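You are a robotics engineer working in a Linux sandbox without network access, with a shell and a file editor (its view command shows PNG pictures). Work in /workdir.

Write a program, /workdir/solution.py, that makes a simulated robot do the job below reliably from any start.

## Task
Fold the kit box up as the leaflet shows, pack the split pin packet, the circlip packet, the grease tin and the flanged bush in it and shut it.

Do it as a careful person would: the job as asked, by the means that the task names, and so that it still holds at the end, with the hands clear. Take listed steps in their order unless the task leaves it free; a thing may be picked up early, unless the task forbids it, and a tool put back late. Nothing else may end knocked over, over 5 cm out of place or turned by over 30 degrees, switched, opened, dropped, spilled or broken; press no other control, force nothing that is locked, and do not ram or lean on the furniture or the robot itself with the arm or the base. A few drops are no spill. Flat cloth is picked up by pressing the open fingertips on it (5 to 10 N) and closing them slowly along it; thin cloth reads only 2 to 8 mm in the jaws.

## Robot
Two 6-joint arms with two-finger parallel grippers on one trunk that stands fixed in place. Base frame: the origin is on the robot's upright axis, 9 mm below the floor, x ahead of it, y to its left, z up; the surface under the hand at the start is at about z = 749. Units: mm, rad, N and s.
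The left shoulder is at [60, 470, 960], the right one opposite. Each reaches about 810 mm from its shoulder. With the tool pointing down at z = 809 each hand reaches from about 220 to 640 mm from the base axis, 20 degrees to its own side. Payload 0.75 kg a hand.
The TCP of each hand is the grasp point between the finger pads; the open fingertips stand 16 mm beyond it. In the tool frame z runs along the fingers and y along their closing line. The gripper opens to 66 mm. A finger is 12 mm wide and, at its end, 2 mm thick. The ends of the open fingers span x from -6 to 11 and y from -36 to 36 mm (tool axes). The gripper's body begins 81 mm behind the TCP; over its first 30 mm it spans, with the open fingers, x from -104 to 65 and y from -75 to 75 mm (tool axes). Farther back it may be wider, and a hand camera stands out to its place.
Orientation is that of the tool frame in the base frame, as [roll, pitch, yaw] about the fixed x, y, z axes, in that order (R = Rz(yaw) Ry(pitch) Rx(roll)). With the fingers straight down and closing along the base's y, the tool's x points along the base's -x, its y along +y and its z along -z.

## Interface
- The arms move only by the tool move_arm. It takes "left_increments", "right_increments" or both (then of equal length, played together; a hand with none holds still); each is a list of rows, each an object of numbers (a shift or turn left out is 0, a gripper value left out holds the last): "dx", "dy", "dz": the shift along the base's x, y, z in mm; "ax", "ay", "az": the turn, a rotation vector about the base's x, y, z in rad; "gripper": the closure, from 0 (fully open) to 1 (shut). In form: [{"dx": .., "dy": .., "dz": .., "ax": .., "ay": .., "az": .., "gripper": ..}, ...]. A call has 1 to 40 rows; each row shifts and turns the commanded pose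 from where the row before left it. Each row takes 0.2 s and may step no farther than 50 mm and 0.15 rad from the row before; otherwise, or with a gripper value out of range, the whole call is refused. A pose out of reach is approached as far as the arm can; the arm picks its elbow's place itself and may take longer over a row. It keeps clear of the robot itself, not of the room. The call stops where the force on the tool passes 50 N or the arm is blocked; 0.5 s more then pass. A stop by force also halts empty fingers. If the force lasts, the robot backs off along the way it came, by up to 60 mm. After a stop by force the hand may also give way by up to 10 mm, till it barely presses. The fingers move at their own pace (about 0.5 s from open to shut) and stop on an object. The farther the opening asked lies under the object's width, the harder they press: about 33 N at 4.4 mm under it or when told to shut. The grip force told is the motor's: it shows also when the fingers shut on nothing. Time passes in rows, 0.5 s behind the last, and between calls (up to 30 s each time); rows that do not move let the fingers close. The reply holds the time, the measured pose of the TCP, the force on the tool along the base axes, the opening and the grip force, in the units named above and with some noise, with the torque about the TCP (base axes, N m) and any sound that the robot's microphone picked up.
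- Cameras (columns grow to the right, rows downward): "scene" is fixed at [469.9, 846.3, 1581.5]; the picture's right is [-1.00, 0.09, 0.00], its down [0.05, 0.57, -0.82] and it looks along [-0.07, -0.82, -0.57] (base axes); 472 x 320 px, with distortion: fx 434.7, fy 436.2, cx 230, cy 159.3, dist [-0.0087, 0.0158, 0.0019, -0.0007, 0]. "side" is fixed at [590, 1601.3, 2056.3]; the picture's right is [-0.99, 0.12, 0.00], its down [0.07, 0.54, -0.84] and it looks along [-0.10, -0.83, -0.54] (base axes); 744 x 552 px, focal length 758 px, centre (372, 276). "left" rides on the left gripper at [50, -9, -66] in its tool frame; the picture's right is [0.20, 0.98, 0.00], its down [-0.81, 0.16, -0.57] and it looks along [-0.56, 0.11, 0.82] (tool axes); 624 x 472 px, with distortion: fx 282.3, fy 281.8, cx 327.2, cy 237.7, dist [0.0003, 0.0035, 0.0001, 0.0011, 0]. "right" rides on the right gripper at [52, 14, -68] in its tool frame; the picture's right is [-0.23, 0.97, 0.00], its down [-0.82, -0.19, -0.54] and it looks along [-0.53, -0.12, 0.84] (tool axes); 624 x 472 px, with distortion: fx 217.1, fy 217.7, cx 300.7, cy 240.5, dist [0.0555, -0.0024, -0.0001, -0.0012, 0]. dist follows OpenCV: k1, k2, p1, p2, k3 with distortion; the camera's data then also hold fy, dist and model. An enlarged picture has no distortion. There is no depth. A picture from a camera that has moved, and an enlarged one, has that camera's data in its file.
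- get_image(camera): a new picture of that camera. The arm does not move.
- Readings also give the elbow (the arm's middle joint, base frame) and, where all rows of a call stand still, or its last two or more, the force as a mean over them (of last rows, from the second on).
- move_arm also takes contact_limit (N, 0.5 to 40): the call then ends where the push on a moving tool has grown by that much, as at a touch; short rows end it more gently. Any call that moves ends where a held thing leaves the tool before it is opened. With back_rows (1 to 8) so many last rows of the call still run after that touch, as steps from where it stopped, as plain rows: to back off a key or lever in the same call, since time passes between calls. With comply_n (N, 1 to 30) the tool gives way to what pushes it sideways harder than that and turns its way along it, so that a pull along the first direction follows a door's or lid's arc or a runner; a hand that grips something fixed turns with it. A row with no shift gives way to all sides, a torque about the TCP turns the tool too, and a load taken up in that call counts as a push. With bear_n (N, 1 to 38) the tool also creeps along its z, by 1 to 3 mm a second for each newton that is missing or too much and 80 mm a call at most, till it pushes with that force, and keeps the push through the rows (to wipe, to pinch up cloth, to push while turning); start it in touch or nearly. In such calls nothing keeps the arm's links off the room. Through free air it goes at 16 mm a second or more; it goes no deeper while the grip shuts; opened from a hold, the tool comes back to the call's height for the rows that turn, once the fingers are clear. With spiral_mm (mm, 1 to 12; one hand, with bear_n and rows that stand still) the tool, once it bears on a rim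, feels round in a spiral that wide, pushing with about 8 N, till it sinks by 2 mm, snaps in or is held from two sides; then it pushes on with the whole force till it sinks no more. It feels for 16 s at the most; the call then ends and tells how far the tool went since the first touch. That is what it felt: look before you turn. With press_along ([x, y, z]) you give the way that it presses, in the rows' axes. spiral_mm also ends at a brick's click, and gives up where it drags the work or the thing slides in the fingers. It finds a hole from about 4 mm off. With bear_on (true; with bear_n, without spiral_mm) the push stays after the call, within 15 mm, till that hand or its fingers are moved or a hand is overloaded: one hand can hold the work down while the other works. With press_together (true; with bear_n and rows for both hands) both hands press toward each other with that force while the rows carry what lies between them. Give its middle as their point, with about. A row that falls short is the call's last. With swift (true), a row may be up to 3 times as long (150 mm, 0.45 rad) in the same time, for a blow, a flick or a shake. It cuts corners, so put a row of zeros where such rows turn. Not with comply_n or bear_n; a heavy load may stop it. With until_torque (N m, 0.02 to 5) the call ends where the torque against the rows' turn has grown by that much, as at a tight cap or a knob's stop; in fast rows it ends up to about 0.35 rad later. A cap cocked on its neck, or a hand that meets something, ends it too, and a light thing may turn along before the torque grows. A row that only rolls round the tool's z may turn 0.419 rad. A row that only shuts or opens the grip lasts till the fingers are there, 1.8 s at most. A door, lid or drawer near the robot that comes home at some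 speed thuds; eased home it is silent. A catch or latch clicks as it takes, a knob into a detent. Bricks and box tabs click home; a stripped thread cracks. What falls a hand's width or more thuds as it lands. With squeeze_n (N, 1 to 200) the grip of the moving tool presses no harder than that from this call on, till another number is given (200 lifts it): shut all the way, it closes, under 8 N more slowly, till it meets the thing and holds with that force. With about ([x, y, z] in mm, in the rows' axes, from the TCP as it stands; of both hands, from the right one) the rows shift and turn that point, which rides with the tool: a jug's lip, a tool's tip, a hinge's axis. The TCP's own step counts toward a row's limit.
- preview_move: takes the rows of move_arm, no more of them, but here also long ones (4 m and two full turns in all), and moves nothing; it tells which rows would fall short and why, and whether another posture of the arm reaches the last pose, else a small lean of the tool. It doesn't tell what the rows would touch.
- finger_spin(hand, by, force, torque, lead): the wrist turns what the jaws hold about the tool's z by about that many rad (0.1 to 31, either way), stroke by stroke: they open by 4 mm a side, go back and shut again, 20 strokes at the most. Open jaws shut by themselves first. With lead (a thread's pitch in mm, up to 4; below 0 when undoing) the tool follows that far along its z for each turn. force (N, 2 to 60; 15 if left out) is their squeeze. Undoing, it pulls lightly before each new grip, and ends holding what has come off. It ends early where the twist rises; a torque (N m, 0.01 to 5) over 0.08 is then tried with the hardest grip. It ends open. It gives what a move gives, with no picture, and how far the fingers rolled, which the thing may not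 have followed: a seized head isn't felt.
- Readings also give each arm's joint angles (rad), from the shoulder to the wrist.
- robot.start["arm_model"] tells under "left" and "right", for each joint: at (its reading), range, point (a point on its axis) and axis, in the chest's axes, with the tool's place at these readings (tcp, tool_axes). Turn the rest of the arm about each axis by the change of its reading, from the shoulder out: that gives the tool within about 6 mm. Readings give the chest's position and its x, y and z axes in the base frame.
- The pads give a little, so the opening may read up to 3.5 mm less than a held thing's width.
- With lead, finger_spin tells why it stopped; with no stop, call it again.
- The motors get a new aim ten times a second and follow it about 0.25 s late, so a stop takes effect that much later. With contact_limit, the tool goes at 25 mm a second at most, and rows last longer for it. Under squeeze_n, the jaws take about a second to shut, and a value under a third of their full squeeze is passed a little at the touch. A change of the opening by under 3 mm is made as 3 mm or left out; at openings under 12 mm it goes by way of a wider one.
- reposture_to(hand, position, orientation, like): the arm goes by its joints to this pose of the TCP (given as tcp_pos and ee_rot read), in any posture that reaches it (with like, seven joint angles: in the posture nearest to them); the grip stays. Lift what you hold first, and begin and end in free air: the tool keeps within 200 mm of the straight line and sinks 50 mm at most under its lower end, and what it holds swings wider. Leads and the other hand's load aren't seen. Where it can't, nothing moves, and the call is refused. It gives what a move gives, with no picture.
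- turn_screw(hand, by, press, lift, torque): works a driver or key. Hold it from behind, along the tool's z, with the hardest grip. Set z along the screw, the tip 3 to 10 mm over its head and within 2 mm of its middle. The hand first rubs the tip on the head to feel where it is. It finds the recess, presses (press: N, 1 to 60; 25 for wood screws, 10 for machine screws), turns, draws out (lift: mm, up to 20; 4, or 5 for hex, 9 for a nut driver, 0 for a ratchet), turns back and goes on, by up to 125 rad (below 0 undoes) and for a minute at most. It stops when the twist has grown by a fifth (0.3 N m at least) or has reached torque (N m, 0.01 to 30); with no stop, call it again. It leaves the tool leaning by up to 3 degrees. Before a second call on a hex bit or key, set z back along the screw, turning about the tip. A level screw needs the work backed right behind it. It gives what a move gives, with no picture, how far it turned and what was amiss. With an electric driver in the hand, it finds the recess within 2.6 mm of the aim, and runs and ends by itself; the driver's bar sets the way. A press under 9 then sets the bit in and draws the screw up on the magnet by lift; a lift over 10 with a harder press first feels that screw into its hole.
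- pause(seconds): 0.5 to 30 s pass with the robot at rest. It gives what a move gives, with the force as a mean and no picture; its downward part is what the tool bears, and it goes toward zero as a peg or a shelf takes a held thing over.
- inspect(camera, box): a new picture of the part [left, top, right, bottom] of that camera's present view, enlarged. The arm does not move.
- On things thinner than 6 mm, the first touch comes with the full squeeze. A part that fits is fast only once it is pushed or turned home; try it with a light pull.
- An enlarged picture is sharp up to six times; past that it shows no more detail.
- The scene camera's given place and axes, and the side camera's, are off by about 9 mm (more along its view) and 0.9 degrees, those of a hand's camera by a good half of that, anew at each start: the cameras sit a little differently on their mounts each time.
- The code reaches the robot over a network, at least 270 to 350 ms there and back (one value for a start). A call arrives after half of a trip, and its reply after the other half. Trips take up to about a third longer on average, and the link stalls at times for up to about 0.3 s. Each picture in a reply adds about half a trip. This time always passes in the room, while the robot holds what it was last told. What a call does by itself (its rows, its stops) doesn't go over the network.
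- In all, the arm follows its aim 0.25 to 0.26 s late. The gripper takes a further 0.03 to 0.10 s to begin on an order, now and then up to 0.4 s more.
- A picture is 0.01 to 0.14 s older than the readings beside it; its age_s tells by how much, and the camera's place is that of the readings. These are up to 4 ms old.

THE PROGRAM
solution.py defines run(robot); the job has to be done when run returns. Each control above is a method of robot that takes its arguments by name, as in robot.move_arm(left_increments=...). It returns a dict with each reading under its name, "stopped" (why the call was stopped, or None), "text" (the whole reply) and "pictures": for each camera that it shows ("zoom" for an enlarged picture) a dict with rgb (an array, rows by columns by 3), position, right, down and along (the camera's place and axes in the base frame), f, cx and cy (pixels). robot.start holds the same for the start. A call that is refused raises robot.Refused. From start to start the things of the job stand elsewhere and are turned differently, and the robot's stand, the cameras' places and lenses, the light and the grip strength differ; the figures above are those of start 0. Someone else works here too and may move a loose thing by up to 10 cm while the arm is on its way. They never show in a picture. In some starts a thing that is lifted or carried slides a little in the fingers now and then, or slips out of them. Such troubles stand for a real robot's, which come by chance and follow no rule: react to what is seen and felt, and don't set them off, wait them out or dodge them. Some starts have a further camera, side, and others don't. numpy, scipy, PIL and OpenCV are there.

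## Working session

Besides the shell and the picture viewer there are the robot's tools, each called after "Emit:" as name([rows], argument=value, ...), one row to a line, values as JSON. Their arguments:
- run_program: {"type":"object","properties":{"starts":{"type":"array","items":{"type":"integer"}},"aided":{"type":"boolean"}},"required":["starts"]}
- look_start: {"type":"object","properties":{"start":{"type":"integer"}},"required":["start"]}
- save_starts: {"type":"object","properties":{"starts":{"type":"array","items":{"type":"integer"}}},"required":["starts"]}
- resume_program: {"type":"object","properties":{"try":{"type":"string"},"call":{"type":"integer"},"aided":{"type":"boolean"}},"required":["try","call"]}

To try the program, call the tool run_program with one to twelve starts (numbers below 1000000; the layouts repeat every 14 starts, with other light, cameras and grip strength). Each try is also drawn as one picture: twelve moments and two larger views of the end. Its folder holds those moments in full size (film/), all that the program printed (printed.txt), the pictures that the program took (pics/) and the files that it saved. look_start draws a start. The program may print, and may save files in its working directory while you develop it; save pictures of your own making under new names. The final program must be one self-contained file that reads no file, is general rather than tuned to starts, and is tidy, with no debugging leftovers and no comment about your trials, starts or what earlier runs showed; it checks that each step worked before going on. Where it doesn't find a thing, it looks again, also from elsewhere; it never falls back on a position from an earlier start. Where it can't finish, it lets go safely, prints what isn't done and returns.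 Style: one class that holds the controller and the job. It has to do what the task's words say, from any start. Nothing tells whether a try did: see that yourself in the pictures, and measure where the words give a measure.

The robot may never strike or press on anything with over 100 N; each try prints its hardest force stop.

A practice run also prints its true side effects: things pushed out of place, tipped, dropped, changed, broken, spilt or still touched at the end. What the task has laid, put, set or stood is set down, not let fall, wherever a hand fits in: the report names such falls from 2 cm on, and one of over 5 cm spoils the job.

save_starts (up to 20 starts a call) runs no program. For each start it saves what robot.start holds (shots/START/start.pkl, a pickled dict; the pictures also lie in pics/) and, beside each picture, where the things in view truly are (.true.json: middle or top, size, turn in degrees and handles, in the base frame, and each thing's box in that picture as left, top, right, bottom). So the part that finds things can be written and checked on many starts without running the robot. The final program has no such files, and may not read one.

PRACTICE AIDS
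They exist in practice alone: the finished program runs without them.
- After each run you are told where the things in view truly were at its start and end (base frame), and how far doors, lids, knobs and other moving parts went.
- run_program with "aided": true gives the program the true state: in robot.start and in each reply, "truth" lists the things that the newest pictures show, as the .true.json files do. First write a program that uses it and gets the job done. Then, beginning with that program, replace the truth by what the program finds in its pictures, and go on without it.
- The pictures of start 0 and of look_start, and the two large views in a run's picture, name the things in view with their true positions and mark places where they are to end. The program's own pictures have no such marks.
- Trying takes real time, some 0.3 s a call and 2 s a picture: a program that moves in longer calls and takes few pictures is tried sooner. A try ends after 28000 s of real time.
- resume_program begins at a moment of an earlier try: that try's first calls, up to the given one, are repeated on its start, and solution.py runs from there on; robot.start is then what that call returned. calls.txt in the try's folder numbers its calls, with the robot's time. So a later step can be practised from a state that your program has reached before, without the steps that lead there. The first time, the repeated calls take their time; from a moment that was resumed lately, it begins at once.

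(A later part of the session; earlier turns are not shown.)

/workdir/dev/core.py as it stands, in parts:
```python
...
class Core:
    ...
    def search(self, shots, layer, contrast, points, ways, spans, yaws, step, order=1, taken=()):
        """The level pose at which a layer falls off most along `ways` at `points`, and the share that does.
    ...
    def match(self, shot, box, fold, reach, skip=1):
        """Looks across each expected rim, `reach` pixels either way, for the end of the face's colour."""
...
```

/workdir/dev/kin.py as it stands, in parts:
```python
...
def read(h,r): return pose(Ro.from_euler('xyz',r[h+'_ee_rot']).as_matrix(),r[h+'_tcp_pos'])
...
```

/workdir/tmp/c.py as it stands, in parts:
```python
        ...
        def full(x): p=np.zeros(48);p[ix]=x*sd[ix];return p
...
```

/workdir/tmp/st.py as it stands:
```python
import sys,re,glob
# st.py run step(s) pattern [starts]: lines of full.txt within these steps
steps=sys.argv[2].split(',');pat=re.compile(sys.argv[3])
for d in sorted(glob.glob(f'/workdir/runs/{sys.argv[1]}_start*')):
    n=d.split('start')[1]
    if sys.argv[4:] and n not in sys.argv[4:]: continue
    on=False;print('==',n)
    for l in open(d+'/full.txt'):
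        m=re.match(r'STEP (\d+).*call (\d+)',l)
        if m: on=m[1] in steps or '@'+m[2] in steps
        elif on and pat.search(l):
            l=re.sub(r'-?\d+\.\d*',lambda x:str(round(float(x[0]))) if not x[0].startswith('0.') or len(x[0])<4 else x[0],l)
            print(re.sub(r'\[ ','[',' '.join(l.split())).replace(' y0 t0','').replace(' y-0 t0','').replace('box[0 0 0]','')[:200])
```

```bash
cd /workdir; sed -n '/call 448/,$p' runs/081_start167/full.txt | grep -v choose | cut -c1-210 | sed -n 8,60p; echo; python tmp/st.py 081 7 '^\[|^lock|SOUND|move to' 161 165
```

```text
[483] look 0.64 BAD Lfe 79/97 BAD top 65/58 BAD Rfe 79/96: box[ 0 -1 0] y0 t0
[489] hook: box[ 0 -2 0] y0 t0 Lfe=91 Ls=91 Rfe=91 Rs=90 front=80 inner=42 top=77 | r [ 53.7 -59.3 44.3] e[0.3 0.3 3.8] F[ 2 0 25] w47 g0
lock the front wall: a move was stopped in row 8 (right hand): the force on the tool passed its limit at 54 N
[500] look 0.57 BAD inner -0/22 BAD top 64/45: box[0 1 0] y0 t0 Lfe=79 Ls=81 Rfe=81 Rs=81 front=49 inner=22 top=45
[517] review BAD inner 9/22 BAD top 58/45: box[-1 0 0] y0 t0
STEP 7 lock the front wall t=1197 call 517
   move to [ 338. -236.] -160 [4, (27, 4), (31, -1), (31, 3)]
[521] carried: box[ 2 -99 1] y-54 t1 Ls=79 | r [-62.3 -13.4 28.5] e[ 0.9 -0.5 -0.5] F[-5 3 -1] w2 g19
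[526] look 0.62 BAD inner 8/22 BAD top 57/45: box[0 0 0] y0 t0
[538] front: box[0 0 0] y0 t0 Lfe=82 Rfe=83 Rs=79 front=64 top=56 | l [-84.7 -57.7 87.1] e[0.3 1.7 3.8] F[ 1 -7 3] w66 g0 | r [21. 11.7 4. ] e[ 1. 1.7 -0.3] F[ 1 1 25] w66 g0
[539] front: box[0 0 0] y0 t0 Lfe=98 Rfe=96 front=82 top=58 | l [-84.4 -40.5 86.5] e[0.6 0.1 2.9] F[ 1 -6 9] w65 g0 | r [21. 11.8 4. ] e[ 1. 1.8 -0.3] F[ 1 2 24] w66 g0
[543] look 0.62 BAD Lfe 79/98 BAD inner 11/23 BAD Rfe 83/96 BAD top 70/59: box[0 0 0] y0 t0
[549] look 0.63 BAD Lfe 80/99 BAD inner 12/24 BAD top 71/60 BAD Rfe 83/96: box[0 1 0] y0 t0 inner=24 top=60
[556] hook: box[0 0 0] y1 t0 Lfe=90 Ls=90 Rfe=89 Rs=90 inner=60 top=66 | r [ 56.9 -62.1 41.7] e[0.7 0.1 1.2] F[-1 -2 12] w48 g0
[557] hook: box[-4 -1 0] y4 t0 front=90 inner=66 top=87 | r [ 57.5 -60.3 17.2] e[ 0.4 -3.6 2.7] F[ 0 -2 6] w36 g2
  slip stop 6
[560] hook: box[11 15 0] y-9 t0 Ls=88 inner=111 top=70 | r [ 55. -64.9 17.6] e[-0.6 1.7 3.1] F[2 3 9] w11 g32
[561] hook: box[11 13 0] y-10 t0 Rs=88 inner=117 top=63 | r [ 54.1 -66.3 16.6] e[-1.8 -1.7 3.1] F[4 1 7] w8 g33
[565] look 0.71: box[0 0 0] y-0 t0 inner=115 top=65
lock the front wall: the left hand has no room {'thing': 68, 'limits': 168, 'wrist': 4}
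[575] look 0.54 BAD inner 105/65 BAD Rfe 90/82 BAD top 59/47 BAD front 37/52 BAD Lfe 96/82: box[ 0 -1 0] y-0 t0 Lfe=82 Ls=83 Rfe=82 Rs=83 front=52 inner=65 top=47
[591] review BAD Rfe 90/82 BAD top 54/47: box[0 0 0] y-0 t0
STEP 7 lock the front wall t=1372 call 591
   move to [ 338. -224.] -165 [-2, (20, 4), (21, 5), (23, 5)]
[595] carried: box[-12 -27 0] y5 t0 Ls=81 | r [-117.9 -35. 30.1] e[-1. 3.7 0.9] F[4 2 0] w2 g20
[600] look 0.66 BAD Lfe 97/82 BAD top 53/46 BAD Rfe 91/81: box[0 0 0] y0 t0
[610] front: box[ 0 -1 0] y0 t0 Lfe=85 Rs=81 front=54 inner=63 | l [-80.7 -56.7 82.7] e[4.3 2.7 0.2] F[ 1 -4 2] w66 g0 | r [23.4 12.5 3.8] e[ 3.4 2.5 -0.5] F[ 3 1 26] w66 g0
[611] front: box[ 0 -1 0] y0 t0 Lfe=95 Rfe=92 front=62 | l [-80.2 -45.9 84.6] e[ 4.8 0.4 -3.9] F[ 1 -3 7] w65 g0 | r [23.3 12.5 3.7] e[ 3.3 2.5 -0.6] F[ 2 2 23] w66 g0
[615] look 0.59 BAD inner 73/62 BAD top 26/46 BAD front 71/62: box[ 1 -1 0] y0 t0
[616] front: box[ 1 -1 0] y0 t0 Lfe=105 Ls=86 Rfe=102 Rs=86 front=71 | l [-78.4 -37.3 81.8] e[ 4.8 -0.9 -6.7] F[ 2 -5 6] w66 g0 | r [24.9 12.5 3.8] e[ 3.2 2.5 -0.5] F[ 3 1 25] w66 g0
[620] look 0.57 BAD Lfe 97/105 BAD inner 71/64 BAD Rfe 91/102 BAD top 40/48: box[ 1 -1 0] y0 t0
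[621] front: box[ 1 -1 0] y0 t0 Lfe=113 Ls=90 Rfe=111 Rs=89 front=78 top=49 | l [-79.8 -29.5 79.6] e[ 4.3 -2. -8.9] F[ 1 -6 5] w66 g0 | r [24.1 12. 3.8] e[ 3.2 2.5 -0.5] F[ 1 1 26] w66 g0
[625] look 0.59 BAD Lfe 97/113 BAD Rfe 91/111 BAD top 25/49 BAD front 92/78: box[0 0 0] y-0 t0
[626] front: box[0 0 0] y-0 t0 Lfe=100 Rfe=100 front=72 inner=66 | l [-80.9 -33.6 79.2] e[ 4.3 0.1 -9.3] F[-1 4 2] w65 g0 | r [23.2 12.7 3.8] e[ 3.2 2.5 -0.5] F[ 2 1 27] w66 g0
[630] look 0.61 BAD Rfe 91/100 BAD top 28/50: box[0 0 0] y-0 t0
[636] look 0.56 BAD top 34/50 BAD front 84/71 BAD Rfe 91/99: box[0 0 0] y-0 t0
[643] hook: box[-3 27 0] y-0 t0 Lfe=81 Ls=86 Rfe=81 Rs=86 front=38 inner=64 top=56 | r [ 71.4 -56.3 38.4] e[-0.3 3.1 -2.1] F[-1 0 2] w49 g0
[644] hook: box[18 48 34] y-11 t29 Lfe=78 Ls=81 Rfe=74 Rs=81 front=36 inner=61 top=52 | r [ 68.6 -59.8 18.7] e[-3.5 -3.1 4.2] F[-1 -1 11] w36 g5
[646] hook: box[15 41 39] y-12 t33 Rfe=71 Rs=78 back=-2 inner=33 top=73 | r [ 66.8 -65.9 18.2] e[-3.9 0.6 3.7] F[2 3 7] w32 g28
[647] hook: box[20 42 44] y-14 t39 Rs=76 front=39 top=69 | r [ 66.1 -66.7 17.9] e[-4.9 -2.1 4.4] F[0 0 7] w28 g28
[648] hook: box[21 37 59] y-16 t57 Lfe=82 Ls=78 Rfe=78 Rs=70 front=61 inner=41 top=45 | r [ 65.7 -66.9 20.2] e[-5.3 -2.3 6.7] F[ 0 -2 12] w17 g34
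[649] hook: box[18 35 61] y-14 t59 Rfe=79 front=65 inner=46 top=38 | r [ 66.8 -66.1 21.4] e[-4.2 -1.5 7.9] F[ 0 1 14] w14 g33
[653] look 0.12 BADPOSE [44.4 29.1] 19.4 BAD Rfe 98/79 BAD inner 111/46 BAD top 70/37 BAD Rs 88/69 BAD front 80/66 BAD Ls -0/78 BAD Lfe 65/83 BAD Lbe 52/80: box[-50 -9 61] y-19 t60
lock the front wall: the left hand has no room {'thing': 47, 'limits': 172, 'platform': 17, 'wrist': 4}
[663] look 0.14 BADPOSE [ 20.4 -28.9] 1.1 BAD Rfe 98/77 BAD inner 111/52 BAD top 70/38 BAD front 79/48 BAD Rs 88/70 BAD Lfe 65/78 BAD Ls 21/78: box[-19 29 9] y-1 t2 Lfe=78 Rfe=77 back=0 front=48 inner=52
[680] review BADPOSE [ 14.4 -13. ] 5.3 BAD Lbe 55/79 BAD inner 115/52 BAD Ls 52/78 BAD lid 15/0 BAD Rs 88/70 BAD Lfe 88/78 BAD top 54/38 BAD Rfe 92/77 BAD front 72/47: box[-13 14 0] y-5 t0
STEP 1 fold the left side t=1551 call 680
[688] pinched: box[ 0 24 4] y-1 t2 | r [-105.8 0.4 32.9] e[ 0.8 0.4 -0.4] F[-4 -1 -2] w2 g33
[689] bent: box[33 29 0] y-2 t0 Lfe=88 Ls=92 Rfe=81 Rs=84 | r [-77.2 4.5 29.8] e[0.4 4.5 6.7] F[ 1 -1 20] w19 g33
[696] look 0.25 BADPOSE [ 5. -7.7] 2.6 BAD Lfe 88/79 BAD Lbe 55/79 BAD inner 115/52 BAD top 54/38 BAD front 72/47 BAD Rfe 91/80 BAD Rs 88/81: box[-5 8 0] y-3 t0 Lfe=79 Ls=80 Rs=81
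STEP 3 fold the left back ear t=1619 call 696
[712] ear: box[-17 -18 1] y-13 t1 Lbe=126 Ls=82 | r [-78. 39.9 33.6] e[-0. 1.4 0.2] F[2 1 1] w2 g33
[720] look 0.54 BAD top 54/39 BAD front 72/47 BAD Rfe 91/80 BAD inner 115/53 BAD Lfe 88/79: box[0 0 0] y-0 t0 Lbe=80

== 161
move to [374 -236] -110 [-99, (45, -99), (46, -99), (49, -99), (52, 2), (52, -99), (52, 3)]
[280] carried: box[-50 -62 1] y40 t1 | r [-156 -100 29] e[0 -1 0] F[5 2 0] w2 g25
[285] look 0.57: 
[296] front: box[-1 0 0] front=35 inner=3 top=49 | l [-71 -92 61] e[0 5 2] F[0 -4 -3] w66 g1 | r [22 39 3] e[2 -1 0] F[3 -2 27] w65 g0
[297] front: box[-1 0 0] Lfe=104 Ls=79 Rfe=104 Rs=78 front=93 top=41 | l [-62 -47 70] e[8 -12 -3] F[-2 -6 6] w66 g1 | r [22 40 3] e[2 0 0] F[3 -2 28] w65 g0
[301] look 0.63 BAD Lfe 79/104 BAD top 59/42 BAD front 86/93 BAD Rfe 80/104: box[0 -1 0]
[307] look 0.66 BAD Lfe 79/105 BAD top 60/41 BAD front 87/93 BAD Rfe 80/105: 
lock the front wall: a move was stopped in row 14 (right hand): the force on the tool passed its limit at 51 N
[322] look 0.48 BAD top 54/33:  Lfe=81 Ls=81 Rfe=81 Rs=81 front=54 inner=28 top=33
[335] review BAD inner 21/28 BAD top 44/33: 
[345] front: box[-1 1 0] Lfe=87 Ls=79 Rfe=87 Rs=79 front=79 inner=30 top=39 | l [-101 -39 86] e[-16 14 6] F[-3 -4 3] w66 g0 | r [23 40 4] e[3 0 0] F[2 -2 26] w66 g0
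[346] front: box[-1 1 0] Lfe=95 Rfe=97 front=90 inner=38 | l [-101 -26 81] e[-16 10 2] F[-7 -4 9] w65 g0 | r [23 40 4] e[3 0 0] F[1 -3 27] w66 g0
[350] look 0.53 BAD Lfe 81/95 BAD inner 26/40 BAD Rfe 81/97 BAD top 55/39: box[-1 1 0] inner=40
[356] look 0.58 BAD Lfe 81/94 BAD top 52/45: box[-1 0 0] Ls=81 Rs=81 top=45
[360] hook: box[-1 0 0] Ls=85 Rfe=94 Rs=85 inner=68 top=54 | r [54 -58 41] e[1 0 0] F[-1 1 6] w48 g0
[361] hook: box[0 -1 0] Lfe=92 Ls=87 Rfe=92 Rs=87 inner=94 top=57 | r [53 -60 17] e[0 -3 2] F[1 -5 9] w37 g5
[364] hook: box[-3 -1 1] y3 t1 inner=113 top=63 | r [55 -65 18] e[0 1 3] F[-1 0 1] w13 g15
[365] hook: box[-4 -5 0] y7 t0 Lfe=90 Rfe=90 inner=117 | r [57 -66 15] e[3 -2 2] F[-3 1 -2] w8 g18
[369] look 0.55 BAD Rfe 83/90 BAD inner 110/117: box[0 -1 0]
[375] ridge:  | l [-62 -52 50] e[-2 0 0] F[-1 -1 14] w0 g0 | r [53 -68 15] e[3 -2 2] F[-2 3 -5] w8 g18
[377] ridge: box[0 -1 0] | l [-62 -52 50] e[-2 0 0] F[3 3 20] w0 g0 | r [54 -68 15] e[3 -2 2] F[-1 2 3] w8 g18
[379] ridge: box[0 -1 0] inner=115 | l [-62 -52 49] e[-2 0 -1] F[2 3 25] w0 g0 | r [53 -69 15] e[2 -2 1] F[0 2 11] w8 g18
[381] ridge: box[0 -1 0] top=66 | l [-62 -52 49 ] e[-2 0 -1] F[2 2 13] w0 g0 | r [53 -69 15] e[2 -2 1] F[-2 1 0] w8 g18
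[385] ridge: box[0 -1 0] Ls=88 Rs=88 inner=108 top=70 | l [-62 -53 48] e[-2 0 -1] F[1 1 26] w0 g0 | r [54 -70 15] e[4 -4 1] F[0 0 -3] w15 g0
lock the front wall: the tabs did not click
[395] look 0.56 BAD inner 103/70 BAD Lfe 93/82 BAD top 10/40:  Lfe=82 Ls=82 Rfe=82 Rs=82 front=54 inner=70 top=40
[413] review BAD inner 77/70 BAD Lfe 92/82: box[-1 0 0]
[424] front: box[-1 1 0] Lfe=85 Rfe=86 front=59 | l [-86 -44 83] e[-13 17 2] F[-3 -4 2] w66 g0 | r [21 23 3] e[1 -2 0] F[5 -3 27] w65 g0
[425] front: box[-1 1 0] Lfe=91 Rfe=92 front=64 | l [-85 -36 83] e[-11 11 -3] F[-7 -2 8] w65 g0 | r [21 23 3] e[1 -2 0] F[3 -4 23] w65 g0
[429] look 0.64 BAD Rfe 83/92: box[-1 1 0]
[430] front: box[-1 1 0] Lfe=99 Ls=84 Rfe=100 Rs=84 front=70 | l [-77 -32 80] e[-4 1 -6] F[-5 -3 5] w65 g0 | r [21 23 3] e[1 -2 0] F[3 -3 24] w65 g0
[434] look 0.60 BAD Lfe 92/99 BAD Rfe 83/100: box[-1 1 0]
[435] front: box[-1 1 0] Lfe=104 Ls=86 Rfe=105 Rs=86 front=74 | l [-76 -26 78] e[-2 -3 -8] F[-5 -4 5] w65 g0 | r [21 23 3] e[1 -2 0] F[4 -2 25] w65 g0
[439] look 0.56 BAD Lfe 92/104 BAD inner 78/71 BAD Rfe 83/105 BAD top 33/40: box[-1 1 0]
[440] front: box[-1 1 0] Lfe=106 Rfe=107 | l [-74 -22 77] e[-1 -6 -9 ] F[-4 -4 4] w65 g0 | r [21 23 3] e[1 -2 0] F[2 -2 25] w65 g0
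[444] look 0.57 BAD Lfe 92/106 BAD Rfe 83/107 BAD top 18/40: box[-1 0 0]
[450] look 0.59 BAD Lfe 92/106 BAD inner 60/71 BAD top 19/40 BAD Rfe 83/107: 
[455] hook:  Lfe=89 Ls=90 Rfe=89 Rs=90 front=82 inner=94 | r [57 -68 40] e[2 1 0] F[0 2 7] w49 g0
[456] hook: box[1 -2 0] Lfe=92 Ls=87 Rfe=92 Rs=86 front=90 inner=103 top=51 | r [54 -60 14] e[1 -4 0] F[3 -3 4] w36 g2
[458] hook: box[-2 3 3] y3 t2 Lfe=90 Rfe=90 back=2 inner=118 top=61 | r [55 -62 18] e[1 4 4] F[1 3 3] w10 g24
[459] hook: box[-5 -4 0] y7 t0 back=0 | r [56 -65 13 ] e[2 0 0] F[-2 1 0] w8 g20
[463] look 0.48 BAD Rfe 110/90 BAD top 67/61: box[0 0 1]
[466] ridge:  Rs=88 inner=116 top=63 | l [-61 -53 50] e[-1 -1 0] F[-9 -4 16] w0 g0 | r [53 -68 14] e[2 -1 0] F[-1 3 -1] w9 g7
[468] ridge:  Ls=88 inner=109 top=71 | l [-61 -52 49] e[-1 0 -1] F[-3 -1 22] w0 g0 | r [53 -68 13 ] e[2 -1 0] F[-1 2 -1] w9 g6
[470] ridge:  inner=104 top=77 | l [-61 -52 48] e[-1 0 -2] F[2 1 25] w0 g0 | r [53 -69 13] e[2 -1 -1] F[-4 6 6] w9 g6
[472] ridge: box[0 -1 0] inner=101 top=80 | l [-61 -52 48] e[-1 0 -2] F[-1 0 11] w0 g0 | r [53 -69 13] e[2 -1 -1] F[-3 3 0] w8 g25
SOUND 473 heard: click, click
[475] ridge: box[0 -1 0] inner=98 top=82 | l [-61 -52 47] e[-1 0 -3] F[3 2 24] w0 g0 | r [54 -70 14] e[3 -2 0] F[-1 1 -2] w14 g0
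[483] look 0.51 BAD top 72/82: box[1 0 0]
== 165
move to [314 -236] -170 [-99, (29, -2), (30, -99), (32, -4), (32, -99), (35, 3), (36, -99)]
[317] carried: box[24 -51 0] y-9 t0 | r [-81 -35 29] e[-1 0 0] F[-4 -1 -2] w2 g20
[322] look 0.59: 
[332] front: box[0 1 0] y-1 t0 front=25 inner=4 top=40 | l [-56 -99 62] e[-3 -1 0] F[-1 -1 -4] w66 g1 | r [21 12 5] e[1 2 1 ] F[3 3 36] w66 g0
[333] front: box[0 1 0] y-1 t0 Lfe=98 Ls=78 Rfe=98 Rs=79 front=88 inner=6 top=52 | l [-56 -39 89] e[-1 1 6] F[2 -5 10] w65 g0 | r [21 12 5] e[1 2 1 ] F[3 2 29] w66 g0
[337] look 0.59 BAD Lfe 79/98 BAD Rfe 80/98: box[0 1 0]
[338] front: box[0 1 0] Lfe=89 Rfe=89 front=82 | l [-55 -46 89] e[-1 0 7] F[-2 4 8] w65 g0 | r [21 12 5] e[1 2 1] F[3 2 33] w66 g0
[342] look 0.67 BAD Lfe 79/89 BAD Rfe 80/89: box[0 1 0]
[348] look 0.63 BAD Lfe 79/90 BAD top 59/52 BAD Rfe 80/89: box[0 1 0]
[354] hook: box[-4 -20 0] y3 t0 Lfe=94 Ls=91 Rfe=93 Rs=91 front=85 inner=14 top=94 | r [67 -63 49 ] e[-3 -2 8] F[3 6 31] w47 g0
lock the front wall: a move was stopped in row 8 (right hand): the force on the tool passed its limit at 54 N
[365] look 0.63: box[0 1 0] y-1 t0 Lfe=80 Ls=81 Rfe=79 Rs=81 front=49 inner=5 top=53
[380] review: box[0 -1 0]
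move to [350 -200] -165 [-99, (9, 8)]
[387] carried: box[-30 -58 1] y6 t1 Ls=79 | r [-136 -67 31] e[-1 1 2] F[4 2 0] w2 g19
[392] look 0.53: box[0 1 0] y1 t0
[403] front: box[0 1 0] y1 t0 Lfe=84 Ls=77 Rfe=84 Rs=78 front=69 top=60 | l [-86 -58 87 ] e[-1 1 3] F[1 -6 3] w66 g0 | r [21 12 6] e[1 2 1] F[3 0 28] w66 g0
[404] front: box[0 1 0] y1 t0 Lfe=104 Ls=80 Rfe=102 Rs=81 front=87 top=68 | l [-86 -38 84 ] e[-1 1 3] F[2 -5 10] w65 g0 | r [21 12 6] e[1 2 1] F[1 0 27] w66 g0
[408] look 0.58 BAD Lfe 80/104 BAD inner 19/5 BAD top 99/68 BAD Rfe 81/103:  y1 t0
[414] look 0.63 BAD Lfe 81/104 BAD inner 16/5 BAD top 61/70 BAD Rfe 80/103:  top=70
[420] hook:  y1 t0 Lfe=97 Ls=92 Rfe=89 Rs=88 inner=36 top=82 | r [58 -57 44] e[1 1 3] F[2 -1 14] w48 g0
[421] hook: box[0 -1 0] y2 t0 Lfe=90 Ls=90 Rs=90 front=90 inner=55 top=96 | r [57 -62 19] e[0 -5 5] F[-1 -3 8] w36 g2
[424] hook: box[5 10 0] y-6 t0 inner=108 top=72 | r [52 -66 20] e[-4 1 5] F[3 2 10] w11 g32
[425] hook: box[6 10 0] y-6 t0 inner=114 top=66 | r [52 -66 20] e[-4 -1 6 ] F[2 2 9] w8 g25
[429] look 0.56 BAD inner 121/114 BAD front 108/90 BAD Lfe 84/90 BAD Ls 81/90: 
[434] ridge:  | l [-52 -50 54] e[0 -2 -1] F[2 -4 14] w0 g25 | r [54 -69 19] e[-4 -2 6] F[0 2 9] w8 g25
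SOUND 436 heard: click, click
[436] ridge:  inner=92 top=89 | l [-52 -50 52] e[0 -1 -4] F[-1 4 18] w0 g26 | r [54 -70 17] e[-4 -2 3] F[0 -1 11] w9 g6
[439] ridge:  inner=87 top=93 | l [-52 -50 51] e[0 -2 -5] F[2 0 26] w0 g25 | r [57 -68 13] e[-1 0 0] F[0 0 0] w14 g0
[447] look 0.62 BAD Rfe 80/90 BAD inner 97/87: box[0 1 0]
```

```bash
cd /workdir
python tmp/st.py 081 @535,@569,@583 'choose|down|caught|prised|look|move to' 161 | cut -c1-170; grep -n "STEP 9" runs/081_start161/full.txt
```

```text
== 161
choose r (1, 14, 0) 18
[539] down: box[0 -1 0] y-1 t0 | r [-109 201 2 ] e[0 0 0] F[1 -2 12] w66 g1
[541] caught: box[0 -1 0] y-1 t0 | r [-106 201 2] e[2 0 0] F[0 1 24] w61 g12
[542] prised: box[0 -1 0] y-1 t0 | r [-95 201 7] e[12 0 -3 ] F[-6 3 22] w39 g0
[543] prised: box[0 -1 0] y-1 t0 | r [-91 200 14] e[10 -1 -6] F[-8 4 24] w37 g0
[550] look 0.54 BAD Rw 105/98: box[0 -1 0] y-1 t0
choose r (1, 14, 0) 18
[586] down: box[1 -1 0] | r [-107 200 2] e[2 -2 0] F[4 -4 17] w65 g0
[588] caught: box[1 -1 0] y-1 t0 | r [-107 200 1] e[2 -1 0] F[1 -1 29] w59 g7
[589] prised: box[1 -1 0] y-1 t0 | r [-97 199 7] e[9 -2 -3 ] F[-6 3 24] w40 g0
[590] prised: box[1 -1 0] y-1 t0 | r [-93 199 14] e[7 -2 -5] F[-8 4 25] w37 g0
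[597] look 0.49: box[1 -1 0]
201:STEP 9 fold the left wing t=1137 call 535
208:STEP 9 fold the left wing t=1175 call 550
215:STEP 9 fold the left wing t=1203 call 567
222:STEP 9 fold the left wing t=1235 call 583
229:STEP 9 fold the left wing t=1260 call 597
236:STEP 9 fold the left wing t=1288 call 613
```

```bash
cd /workdir; cat > tmp/pr.py <<'E'
import sys,glob,re
import numpy as np
# all prise attempts: step, option, errors, outcome
for r in sys.argv[1].split(','):
  for d in sorted(glob.glob(f'/workdir/runs/{r}_start*')):
    n=d.split('start')[1];L=open(d+'/full.txt').read().splitlines();step=ch=None
    for i,l in enumerate(L):
        m=re.match(r'STEP (\d+)',l)
        if m: step=m[1]
        if 'choose r' in l: ch=re.search(r'\(.*\)',l)[0].replace(' ','')
        if '] down:' in l:
            ls=[x for x in L[i:i+5] if x.startswith('[')][:3]
            if len(ls)<3: continue
            def f(x):
                b=re.search(r'box\[(.*?)\] y(\S+)',x);e=re.search(r' e\[(.*?)\] F\[(.*?)\] w(\d+) g(\d+)',x)
                return (','.join(b[1].split()[:2]) if b else '?'),','.join(str(round(float(v))) for v in e[1].split()),e[2].split()[2],int(e[3]),int(e[4])
            try: a,b,c=map(f,ls)
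            except Exception: continue
            ok=c[4]>2
            if sys.argv[2]=='all' or (sys.argv[2]=='bad')!=ok: print(n,'s'+step,ch,'| e',a[1],'F',a[2],'| box',b[0],'e',b[1],'F',b[2],'w',b[3],'g',b[4],'| box',c[0],'e',c[1],'w',c[3],'g',c[4])
E
python tmp/pr.py 078,081 bad; echo; python tmp/pr.py 078,081 good | wc -l; python tmp/pr.py 081 good | awk 'NR%2==0'
```

```text
153 s6 (1,25,0) | e -3,1,3 F 22 | box -2,0 e -3,-1,3 F 31 w 57 g 0 | box -4,8 e 0,6,-2 w 51 g 0
153 s6 (1,0,0) | e 0,-1,1 F 23 | box -1,-1 e 0,-5,1 F 34 w 58 g 0 | box -3,7 e 0,3,-2 w 53 g 0
160 s10 (-1,0,0) | e 0,0,-1 F 10 | box 1,0 e 0,0,-1 F 24 w 58 g 6 | box 1,0 e 1,-7,-3 w 40 g 0
160 s10 (-1,0,0) | e 0,1,-1 F 13 | box 0,0 e 0,0,-1 F 24 w 58 g 7 | box 0,0 e 1,-5,-3 w 43 g 0
161 s9 (1,14,0) | e 0,0,0 F 12 | box 0,-1 e 2,0,0 F 24 w 61 g 12 | box 0,-1 e 12,0,-3 w 39 g 0
161 s9 (1,14,0) | e 0,-1,0 F 16 | box 0,-1 e 0,-1,0 F 26 w 58 g 4 | box 0,-1 e 7,-2,-3 w 39 g 0
161 s9 (1,14,0) | e 0,0,0 F 11 | box 1,-1 e 2,0,0 F 23 w 60 g 12 | box 1,-1 e 11,0,-3 w 39 g 0
161 s9 (1,14,0) | e 2,-2,0 F 17 | box 1,-1 e 2,-1,0 F 29 w 59 g 7 | box 1,-1 e 9,-2,-3 w 40 g 0
161 s9 (1,14,0) | e 0,-1,0 F 18 | box 1,-1 e 0,-2,0 F 28 w 58 g 3 | box 1,-1 e 7,-2,-3 w 40 g 0
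161 s9 (1,14,0) | e 1,-3,0 F 15 | box 1,-1 e 3,-2,0 F 30 w 62 g 15 | box 1,-1 e 12,-3,-4 w 40 g 0
167 s6 (1,0,10) | e -1,1,3 F 21 | box -2,1 e -1,0,2 F 33 w 58 g 0 | box -1,12 e 3,9,-2 w 52 g 0
167 s6 (1,0,10) | e 0,0,0 F 9 | box -1,3 e 0,-2,0 F 24 w 58 g 0 | box -5,13 e 0,7,-3 w 52 g 0
167 s6 (1,0,10) | e 0,0,0 F 12 | box 0,0 e 0,-2,0 F 23 w 58 g 0 | box -2,10 e 1,8,-2 w 54 g 0

106
154 s0 (1,0,0) | e 1,-1,-1 F 20 | box 1,0 e 0,-1,-1 F 26 w 59 g 10 | box 1,0 e 0,-1,-1 w 58 g 9
154 s6 (1,0,0) | e 3,0,-1 F 15 | box 1,0 e 2,1,-1 F 24 w 62 g 13 | box 1,0 e 2,1,-2 w 61 g 9
154 s10 (-1,0,0) | e 0,0,-1 F 14 | box 1,-1 e 0,-1,-1 F 25 w 59 g 11 | box 1,-1 e 0,-1,-2 w 58 g 9
156 s0 (-1,45,20) | e 1,2,2 F 28 | box 3,0 e 2,2,2 F 41 w 58 g 5 | box -1,-1 e -2,2,0 w 56 g 10
156 s6 (1,0,0) | e 2,1,0 F 17 | box 0,0 e 2,1,0 F 33 w 62 g 11 | box 0,0 e 2,1,0 w 61 g 10
156 s10 (-1,0,0) | e 2,0,0 F 14 | box -1,0 e 2,-2,0 F 32 w 60 g 10 | box -1,0 e 2,-1,0 w 58 g 9
157 s0 (1,14,-20) | e 0,-2,0 F 14 | box 1,0 e 2,-1,0 F 24 w 59 g 10 | box 1,0 e 2,-2,-1 w 58 g 9
157 s1 (1,0,0) | e 1,0,0 F 18 | box 0,0 e 2,0,0 F 26 w 60 g 13 | box 0,0 e 1,0,0 w 59 g 12
157 s9 (1,28,0) | e 0,1,-1 F 11 | box -1,1 e 0,1,-1 F 21 w 59 g 9 | box 3,0 e 4,0,-1 w 57 g 12
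158 s0 (1,14,0) | e 2,-2,-1 F 12 | box 0,0 e 1,-2,-1 F 26 w 58 g 7 | box 0,0 e 1,-2,-1 w 56 g 9
158 s1 (1,0,-10) | e 2,-1,-1 F 15 | box 0,1 e 1,-1,-1 F 28 w 58 g 8 | box 3,2 e 3,-2,-2 w 56 g 9
158 s6 (1,0,0) | e -1,0,-1 F 7 | box 1,0 e -2,1,-1 F 27 w 61 g 10 | box 0,1 e 0,2,-2 w 59 g 8
158 s10 (-1,0,0) | e 0,1,-1 F 11 | box -1,0 e -1,0,-1 F 23 w 56 g 3 | box -1,0 e -1,2,-2 w 55 g 9
160 s0 (1,0,0) | e 1,-4,0 F 18 | box 1,0 e 0,-3,0 F 29 w 59 g 9 | box 1,0 e 0,-3,-1 w 58 g 8
160 s6 (1,0,20) | e 2,1,0 F 20 | box 0,-1 e 2,0,0 F 28 w 61 g 9 | box 0,-1 e 2,0,-1 w 60 g 9
160 s9 (1,14,0) | e 1,-1,0 F 18 | box 0,-1 e -1,-1,0 F 27 w 57 g 4 | box 5,0 e 2,-2,-2 w 52 g 9
161 s0 (-1,20,0) | e 0,-2,0 F 15 | box -1,0 e -1,-1,0 F 26 w 58 g 6 | box -1,0 e -1,-1,-1 w 57 g 9
161 s6 (1,0,10) | e 2,0,-1 F 22 | box 0,-1 e 2,0,-1 F 29 w 59 g 2 | box 0,-1 e 2,0,-2 w 57 g 9
163 s0 (1,14,-10) | e 0,-1,-1 F 9 | box 1,1 e 1,0,-1 F 25 w 60 g 12 | box 1,1 e 2,0,-2 w 58 g 10
163 s1 (1,-20,-10) | e 0,0,0 F 14 | box -2,0 e -1,0,0 F 29 w 60 g 11 | box 1,2 e 3,-1,-1 w 58 g 9
163 s9 (1,14,0) | e 0,0,-1 F 15 | box -1,0 e 0,0,-1 F 26 w 60 g 13 | box 4,0 e 3,0,-1 w 58 g 11
164 s0 (-1,0,0) | e 1,-3,0 F 19 | box 1,0 e 0,-3,0 F 28 w 60 g 8 | box 1,1 e 0,-2,0 w 59 g 10
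164 s6 (1,0,10) | e 1,0,-1 F 8 | box -1,-2 e 1,-1,-1 F 24 w 61 g 7 | box -2,-1 e 2,1,-1 w 60 g 9
164 s9 (1,14,0) | e 1,0,0 F 19 | box -1,1 e 1,0,0 F 27 w 62 g 13 | box 2,1 e 2,-1,0 w 60 g 10
165 s0 (1,0,0) | e 1,-1,1 F 14 | box 2,1 e 0,-1,0 F 24 w 59 g 10 | box -3,4 e -5,0,0 w 58 g 10
165 s6 (1,0,10) | e 2,2,2 F 20 | box 0,2 e 2,0,2 F 27 w 59 g 6 | box -1,2 e 2,1,0 w 58 g 9
165 s9 (1,14,-10) | e 1,0,-1 F 16 | box -2,0 e 0,0,-1 F 26 w 60 g 13 | box 7,2 e 6,0,-1 w 58 g 9
167 s0 (1,0,0) | e 0,0,-2 F 11 | box 1,0 e 1,1,-2 F 24 w 59 g 7 | box -6,3 e -7,0,-2 w 57 g 9
167 s6 (1,0,10) | e -2,0,0 F 6 | box 0,0 e -2,-1,0 F 20 w 59 g 5 | box -2,8 e 1,6,-2 w 58 g 10
```

```bash
cd /workdir; grep -E "STEP|prised|caught" runs/081_start161/full.txt | cut -c1-150 | head -32; ls runs/081_start161 | head -80 | tr '\n' ' '; ls runs/081_start161/pics | tail -8 | tr '\n' ' '; ls runs/081_start161/film
```

```text
STEP 0 fold the right side t=118 call 64
[70] caught: box[-1 0 0] y-0 t0 | r [121. 18.8 1.6] e[-0.7 -1.2 -0.2] F[ 4 -5 26] w58 g6
[71] prised: box[-1 0 0] y-0 t0 Rs=19 | r [119.3 18.9 9.6] e[-0.8 -1.1 -0.9] F[11 -4 27] w57 g9
[72] prised: box[-1 0 0] y-0 t0 Rs=44 | r [113.7 19. 18.8] e[-1. -1. -1.4] F[13 -2 34] w54 g7
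STEP 1 fold the left side t=182 call 93
[108] caught: box[0 0 0] y0 t0 | r [-121.6 0.5 2.2] e[ 0. 0.5 -0.5] F[ 3 -2 25] w58 g6
[109] prised: box[0 0 0] y0 t0 Ls=19 | r [-119.5 0.8 10.2] e[ 0.6 0.8 -1.2] F[-14 2 20] w57 g8
[110] prised: box[0 0 0] y0 t0 Ls=44 | r [-113.9 0.4 19.6] e[ 0.9 0.4 -1.3] F[-10 1 26] w54 g7
STEP 2 fold the right back ear t=268 call 134
STEP 3 fold the left back ear t=333 call 162
STEP 4 fold the right front ear t=404 call 186
STEP 5 fold the left front ear t=434 call 197
STEP 6 crease the front wall t=516 call 234
[257] caught: box[ 0 -1 0] y-0 t0 | r [ 2.3 -144.9 1.7] e[ 2.3 -0.2 -0.9] F[ 1 0 29] w59 g2
[258] prised: box[ 0 -1 0] y-0 t0 inner=12 top=12 | r [ 2.4 -142.5 12.4] e[ 2.4 0. -1.6] F[ 0 -6 26] w57 g9
STEP 7 lock the front wall t=619 call 273
STEP 7 lock the front wall t=760 call 335
STEP 7 lock the front wall t=897 call 413
STEP 8 fold the right wing t=1022 call 483
[500] caught: box[0 0 0] y0 t0 | r [108.9 198.7 1.3] e[ 0.2 -2.3 -0.5] F[ 0 -2 26] w58 g6
[501] prised: box[0 0 0] y0 t0 Rw=21 | r [107.4 198.9 9.3] e[ 0.8 -2.1 -1.1] F[10 -5 28] w57 g10
[502] prised: box[0 0 0] y0 t0 Rw=50 | r [101.1 198.9 17.6] e[ 0.6 -2.1 -1.6] F[12 -5 35] w52 g6
STEP 9 fold the left wing t=1137 call 535
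[541] caught: box[ 0 -1 0] y-1 t0 | r [-106.3 201.3 1.5] e[ 2.5 0.3 -0.4] F[ 0 1 24] w61 g12
[542] prised: box[ 0 -1 0] y-1 t0 | r [-94.7 200.7 7.4] e[11.8 -0.3 -3. ] F[-6 3 22] w39 g0
[543] prised: box[ 0 -1 0] y-1 t0 | r [-90.8 200.4 13.5] e[ 9.6 -0.6 -5.7] F[-8 4 24] w37 g0
STEP 9 fold the left wing t=1175 call 550
[558] caught: box[ 0 -1 0] y0 t0 | r [-108.8 199.9 1. ] e[-0. -1.1 -0.4] F[-1 1 26] w58 g4
[559] prised: box[ 0 -1 0] y0 t0 | r [-99.3 199.1 7.5] e[ 7.3 -1.9 -2.9] F[-8 5 20] w39 g0
[560] prised: box[ 0 -1 0] y0 t0 | r [-95. 199. 13.8] e[ 5.5 -2. -5.4] F[-10 6 22] w37 g0
STEP 9 fold the left wing t=1203 call 567
[574] caught: box[ 1 -1 0] y0 t0 | r [-107. 201.3 2. ] e[ 1.8 0.3 -0.2] F[ 1 0 23] w60 g12
calls.txt film film.png full.txt lag.pkl log_0080_look.pkl log_0093_look.pkl log_0102_look.pkl log_0118_look.pkl log_0134_look.pkl log_0144_look.pkl log_0162_look.pkl log_0186_look.pkl log_0197_look.pkl log_0211_look.pkl log_0234_look.pkl log_0247_look.pkl log_0273_look.pkl log_0285_look.pkl log_0301_look.pkl log_0307_look.pkl log_0322_look.pkl log_0335_review.pkl log_0350_look.pkl log_0356_look.pkl log_0369_look.pkl log_0395_look.pkl log_0413_review.pkl log_0429_look.pkl log_0434_look.pkl log_0439_look.pkl log_0444_look.pkl log_0450_look.pkl log_0463_look.pkl log_0483_look.pkl log_0495_look.pkl log_0509_look.pkl log_0523_look.pkl log_0535_look.pkl log_0550_look.pkl log_0567_look.pkl log_0583_look.pkl log_0597_look.pkl log_0613_look.pkl log_0630_look.pkl pics printed.txt solution.py state_134.pkl state_162.pkl state_186.pkl state_197.pkl state_234.pkl state_273.pkl state_335.pkl state_413.pkl state_483.pkl state_535.pkl state_550.pkl state_567.pkl state_583.pkl state_597.pkl state_613.pkl state_64.pkl state_93.pkl 670_zoom.json 670_zoom.png 671_zoom.json 671_zoom.png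 687_zoom.json 687_zoom.png 688_zoom.json 688_zoom.png 00_0s.png
01_39s.png
02_91s.png
03_135s.png
04_197s.png
05_280s.png
06_450s.png
07_648s.png
08_801s.png
09_936s.png
10_1158s.png
11_1321s.png
```

```bash
cd /workdir; cat tmp/mont.py; ls runs/081_start161/pics | grep png | tail -12; cd runs/081_start161; python ../../tmp/mont.py ../../tmp/m.png 2 1 $(ls pics/*png | tail -2) film/10_1158s.png film/11_1321s.png; sed -n '540,543p' calls.txt | cut -c1-300
```

```text
import sys
from PIL import Image, ImageDraw
def mont(fs,out,n=3,s=1.0,label=True):
    ims=[Image.open(f).convert('RGB') for f in fs]
    ims=[im.resize((int(im.size[0]*s),int(im.size[1]*s)),Image.LANCZOS) for im in ims]
    w=max(i.size[0] for i in ims);h=max(i.size[1] for i in ims)
    W=Image.new('RGB',(w*n,h*((len(ims)+n-1)//n)))
    for i,im in enumerate(ims):
        W.paste(im,((i%n)*w,(i//n)*h))
        if label: ImageDraw.Draw(W).text(((i%n)*w+3,(i//n)*h+3),fs[i].replace('runs/','').replace('pics/','')[-40:],fill=(255,255,0))
    W.save(out)
if __name__=='__main__':
    mont(sys.argv[4:],sys.argv[1],int(sys.argv[2]),float(sys.argv[3]))
605_zoom.png
606_zoom.png
622_zoom.png
623_zoom.png
639_zoom.png
640_zoom.png
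653_zoom.png
654_zoom.png
670_zoom.png
671_zoom.png
687_zoom.png
688_zoom.png
540 1158.2 s move_arm
541 1159.6 s move_arm
542 1161.8 s move_arm
543 1165.1 s move_arm
```

View /workdir/tmp/m.png

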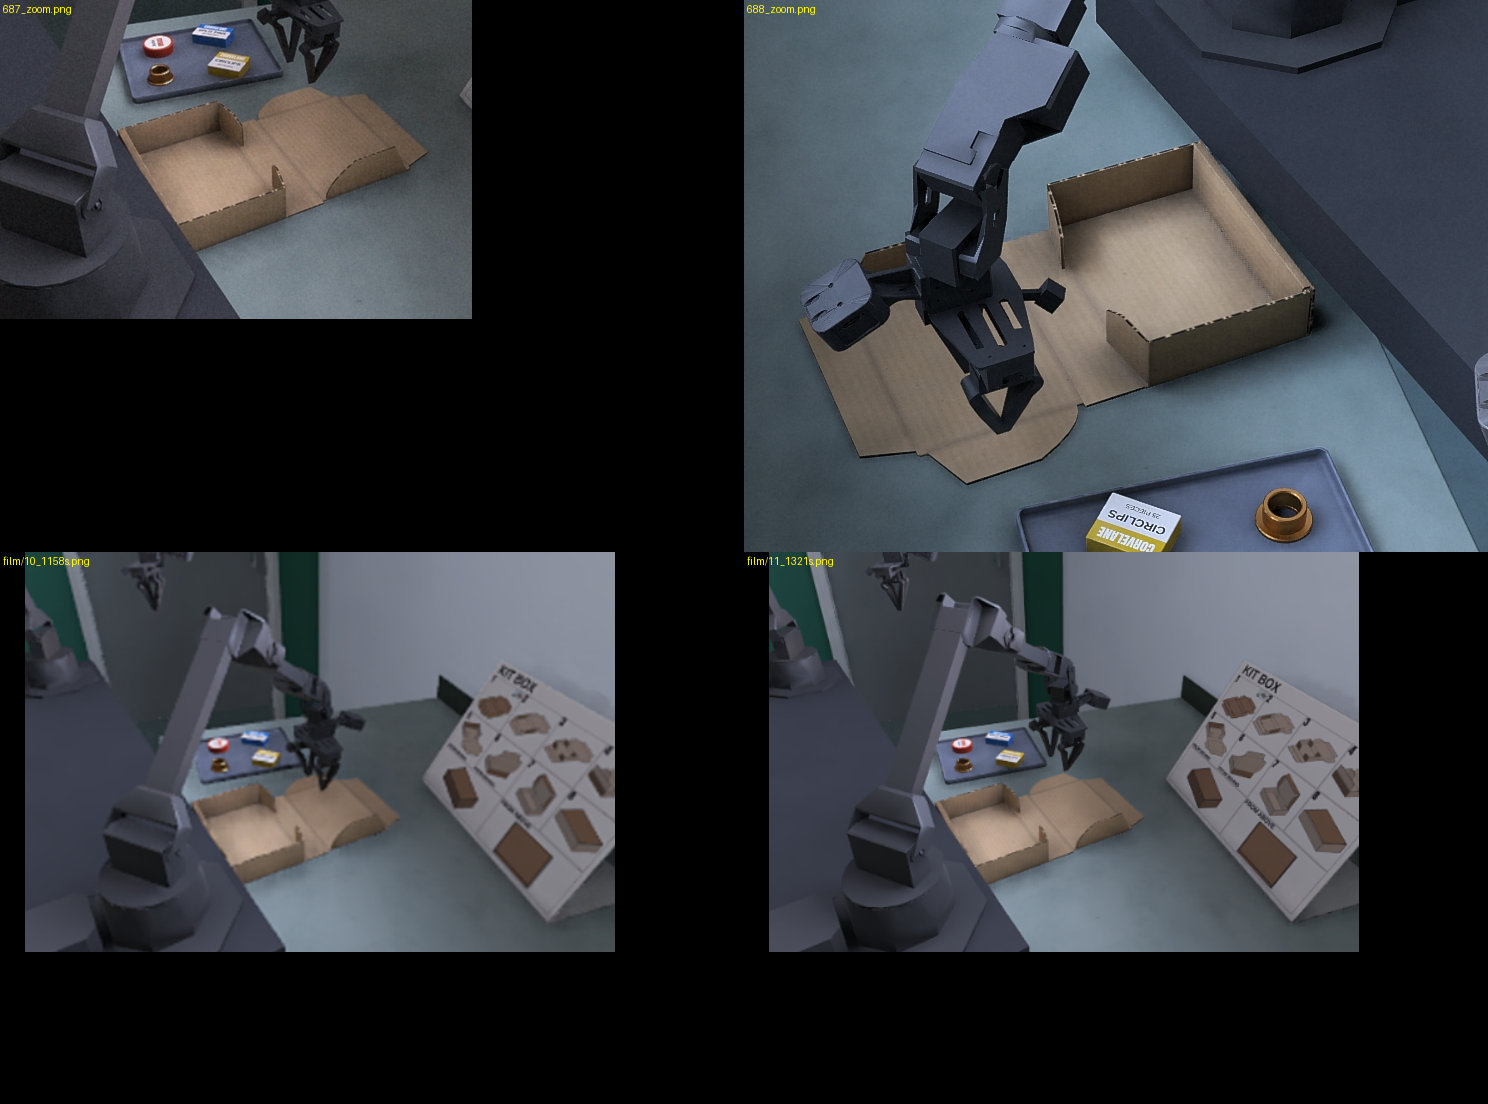

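```bash
cd /workdir; cat > tmp/g.py <<'E'
import sys,glob,re
for r in sys.argv[1].split(','):
  for d in sorted(glob.glob(f'/workdir/runs/{r}_start*')):
    o=d.split('start')[1]+':';L=open(d+'/full.txt').read().splitlines()
    for i,l in enumerate(L):
        m=re.search(r'\] (hook|ridge):.*\| r .* w(\d+) g(\d+)',l)
        if m and (m[1]=='ridge' or int(m[2])<30):
            t=re.search(r'top=(\d+)',l);o+=f" {m[1][0]}{m[2]}/{m[3]}"+(f'(t{t[1]})' if t else '')
        if 'SOUND' in l and 'click' in l: o+=' CLICK'
    print(o)
E
python tmp/g.py 078,081; python tmp/st.py 081 7 'hook|front:' 154 156 157 158 160 163 164 | grep -E "==|front:|w4[5-9]|w3[4-8]" | sed -e 's/| r \[2[0-9] .*//' -e 's/| r \[-.*//' | cut -c1-150 | awk '!/front:/{if(p)print p;p="";print;next}{p=$0}'
```

```text
141: h11/30(t70) r8/20 r8/20(t76) CLICK r9/20(t81) r14/0
143: h11/33(t70) CLICK r9/7(t81) r14/0(t92)
146: h10/29(t70) r8/22 r8/22(t72) CLICK r14/0(t92)
147: h19/26(t75) r9/8(t74) CLICK r9/8(t80) r14/0(t90)
149: h11/29(t74) r8/22 CLICK r9/21(t80) r14/0(t95)
151: h28/22(t94) r20/7 r21/7 r21/8 r20/21 r21/6
152: h12/33(t71) r8/24 r8/24(t63) CLICK r9/7(t91) r14/0(t95)
153: h11/29(t70) r9/8(t73) CLICK r14/0(t85)
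154: h10/33(t68) h8/34(t61) r9/7(t67) CLICK r9/8(t80) r14/0(t89)
156: h11/26(t70) h8/19 r8/19(t73) CLICK r14/0(t92)
157: h12/20(t70) h8/25(t66) r9/8(t74) CLICK r14/0(t90)
158: h11/33(t70) h8/22 r8/22 r8/22(t74) CLICK r9/23(t82) r14/0(t87)
160: h10/30(t70) h8/24 r8/24 r8/25(t74) CLICK r9/7(t91) r14/0
161: h13/15(t63) h8/18 r8/18 r8/18 r8/18 r8/18(t66) r15/0(t70) h10/24(t61) h8/20 r9/7(t63) r9/6(t71) r9/6(t77) r8/25(t80) CLICK r14/0(t82)
163: h11/29(t69) h8/29(t62) CLICK r9/6(t80) r14/0(t91)
164: h12/13(t70) h9/17(t63) r8/17 CLICK r9/7(t80) r14/0(t93)
165: h11/32(t72) h8/25(t66) r8/25 CLICK r9/6(t89) r14/0(t93)
167: h11/32(t70) h8/33(t63) h28/28(t69) h17/34(t45) h14/33(t38) h16/28(t47) h2/12(t38)
== 154
[326] front: box[1 -1 0] Lfe=89 Rfe=90 front=81 top=63 | l [-72 -46 83] e[0 1 6] F[2 5 8] w65 g0 
[339] hook: box[1 0 0] Ls=90 Rs=90 inner=67 top=60 | r [70 -61 40] e[0 1 0] F[-2 1 10] w48 g0
[341] hook: box[2 0 0] Lfe=92 front=91 inner=62 top=87 | r [70 -58 15] e[0 -2 0] F[1 -1 1] w36 g2
== 156
[363] front:  y-1 t0 Lfe=94 Rfe=95 front=86 | l [-87 -42 85] e[-2 1 5] F[0 4 9] w65 g0 
[379] hook: box[1 0 0] Lfe=91 Ls=90 Rfe=93 Rs=91 front=89 inner=24 top=98 | r [60 -56 37 ] e[3 3 -4] F[-1 2 7] w48 g0
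[380] hook: box[2 -1 0] y-1 t0 inner=52 | r [60 -60 14 ] e[3 -4 0] F[-2 -2 7] w37 g3
== 157
[346] front:  Lfe=100 Ls=80 Rfe=100 front=89 top=58 | l [-85 -38 88] e[0 0 7 ] F[0 -4 10] w65 g0 
[362] hook: box[-1 0 0] Lfe=94 Ls=92 Rfe=94 Rs=92 front=85 inner=33 top=88 | r [55 -58 42] e[0 -2 2] F[-1 -3 14] w47 g0
[364] hook: box[-2 0 0] y1 t0 Lfe=90 Ls=90 Rfe=90 Rs=90 front=89 inner=54 top=96 | r [55 -60 16] e[0 -3 1] F[3 0 0] w36 g3
== 158
[348] front:  y-1 t0 Lfe=101 Ls=79 Rfe=100 front=89 inner=4 top=57 | l [-85 -37 87] e[0 1 6] F[0 -4 11] w65 g0 
[362] hook:  y-1 t0 Lfe=94 Ls=92 Rfe=94 Rs=92 front=86 inner=36 top=86 | r [57 -59 40] e[2 -2 0] F[1 -1 15] w47 g0
[364] hook: box[-1 -1 0] Lfe=90 Ls=90 Rfe=90 Rs=90 front=89 inner=56 top=96 | r [56 -60 15] e[1 -3 0] F[5 -1 5] w35 g4
== 160
[344] front: box[1 -1 0] Lfe=93 Rfe=93 front=82 top=66 | l [-75 -41 82] e[-3 0 3] F[2 5 8] w65 g0 
[357] hook: box[1 -1 0] Ls=91 Rs=92 front=84 inner=37 top=84 | r [70 -59 41] e[0 1 1] F[-1 1 9] w48 g0
[358] hook: box[0 1 0] Lfe=91 Rfe=91 Rs=90 front=90 inner=52 top=98 | r [67 -58 16] e[-3 -2 1 ] F[1 -1 6] w35 g3
== 163
[353] front: box[0 -1 0] Lfe=93 Rfe=93 front=84 top=59 | l [-86 -41 87] e[0 1 7] F[0 4 10] w65 g0 
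[366] hook: box[1 -1 0] Lfe=89 Ls=90 Rfe=89 Rs=90 inner=50 top=76 | r [72 -59 38] e[2 1 -2] F[-1 1 6] w48 g0
[367] hook: box[1 -3 0] y-1 t0 Lfe=91 Rfe=92 front=91 top=97 | r [71 -61 15] e[1 -4 1] F[1 -3 8] w37 g3
== 164
[294] front: box[0 1 0] y-1 t0 Rfe=112 top=70 | l [-75 -27 80] e[-2 -3 -1 ] F[-2 -16 12] w65 g0 
[307] hook: box[0 -1 0] Lfe=104 Ls=92 Rfe=104 Rs=92 front=91 inner=46 top=70 | r [72 -60 45] e[2 -3 5] F[7 -1 28] w46 g0
[308] hook: box[-1 1 0] y1 t0 Lfe=90 Ls=90 Rfe=90 Rs=90 inner=54 top=96 | r [72 -56 14] e[2 1 -1] F[0 0 6] w36 g1
```

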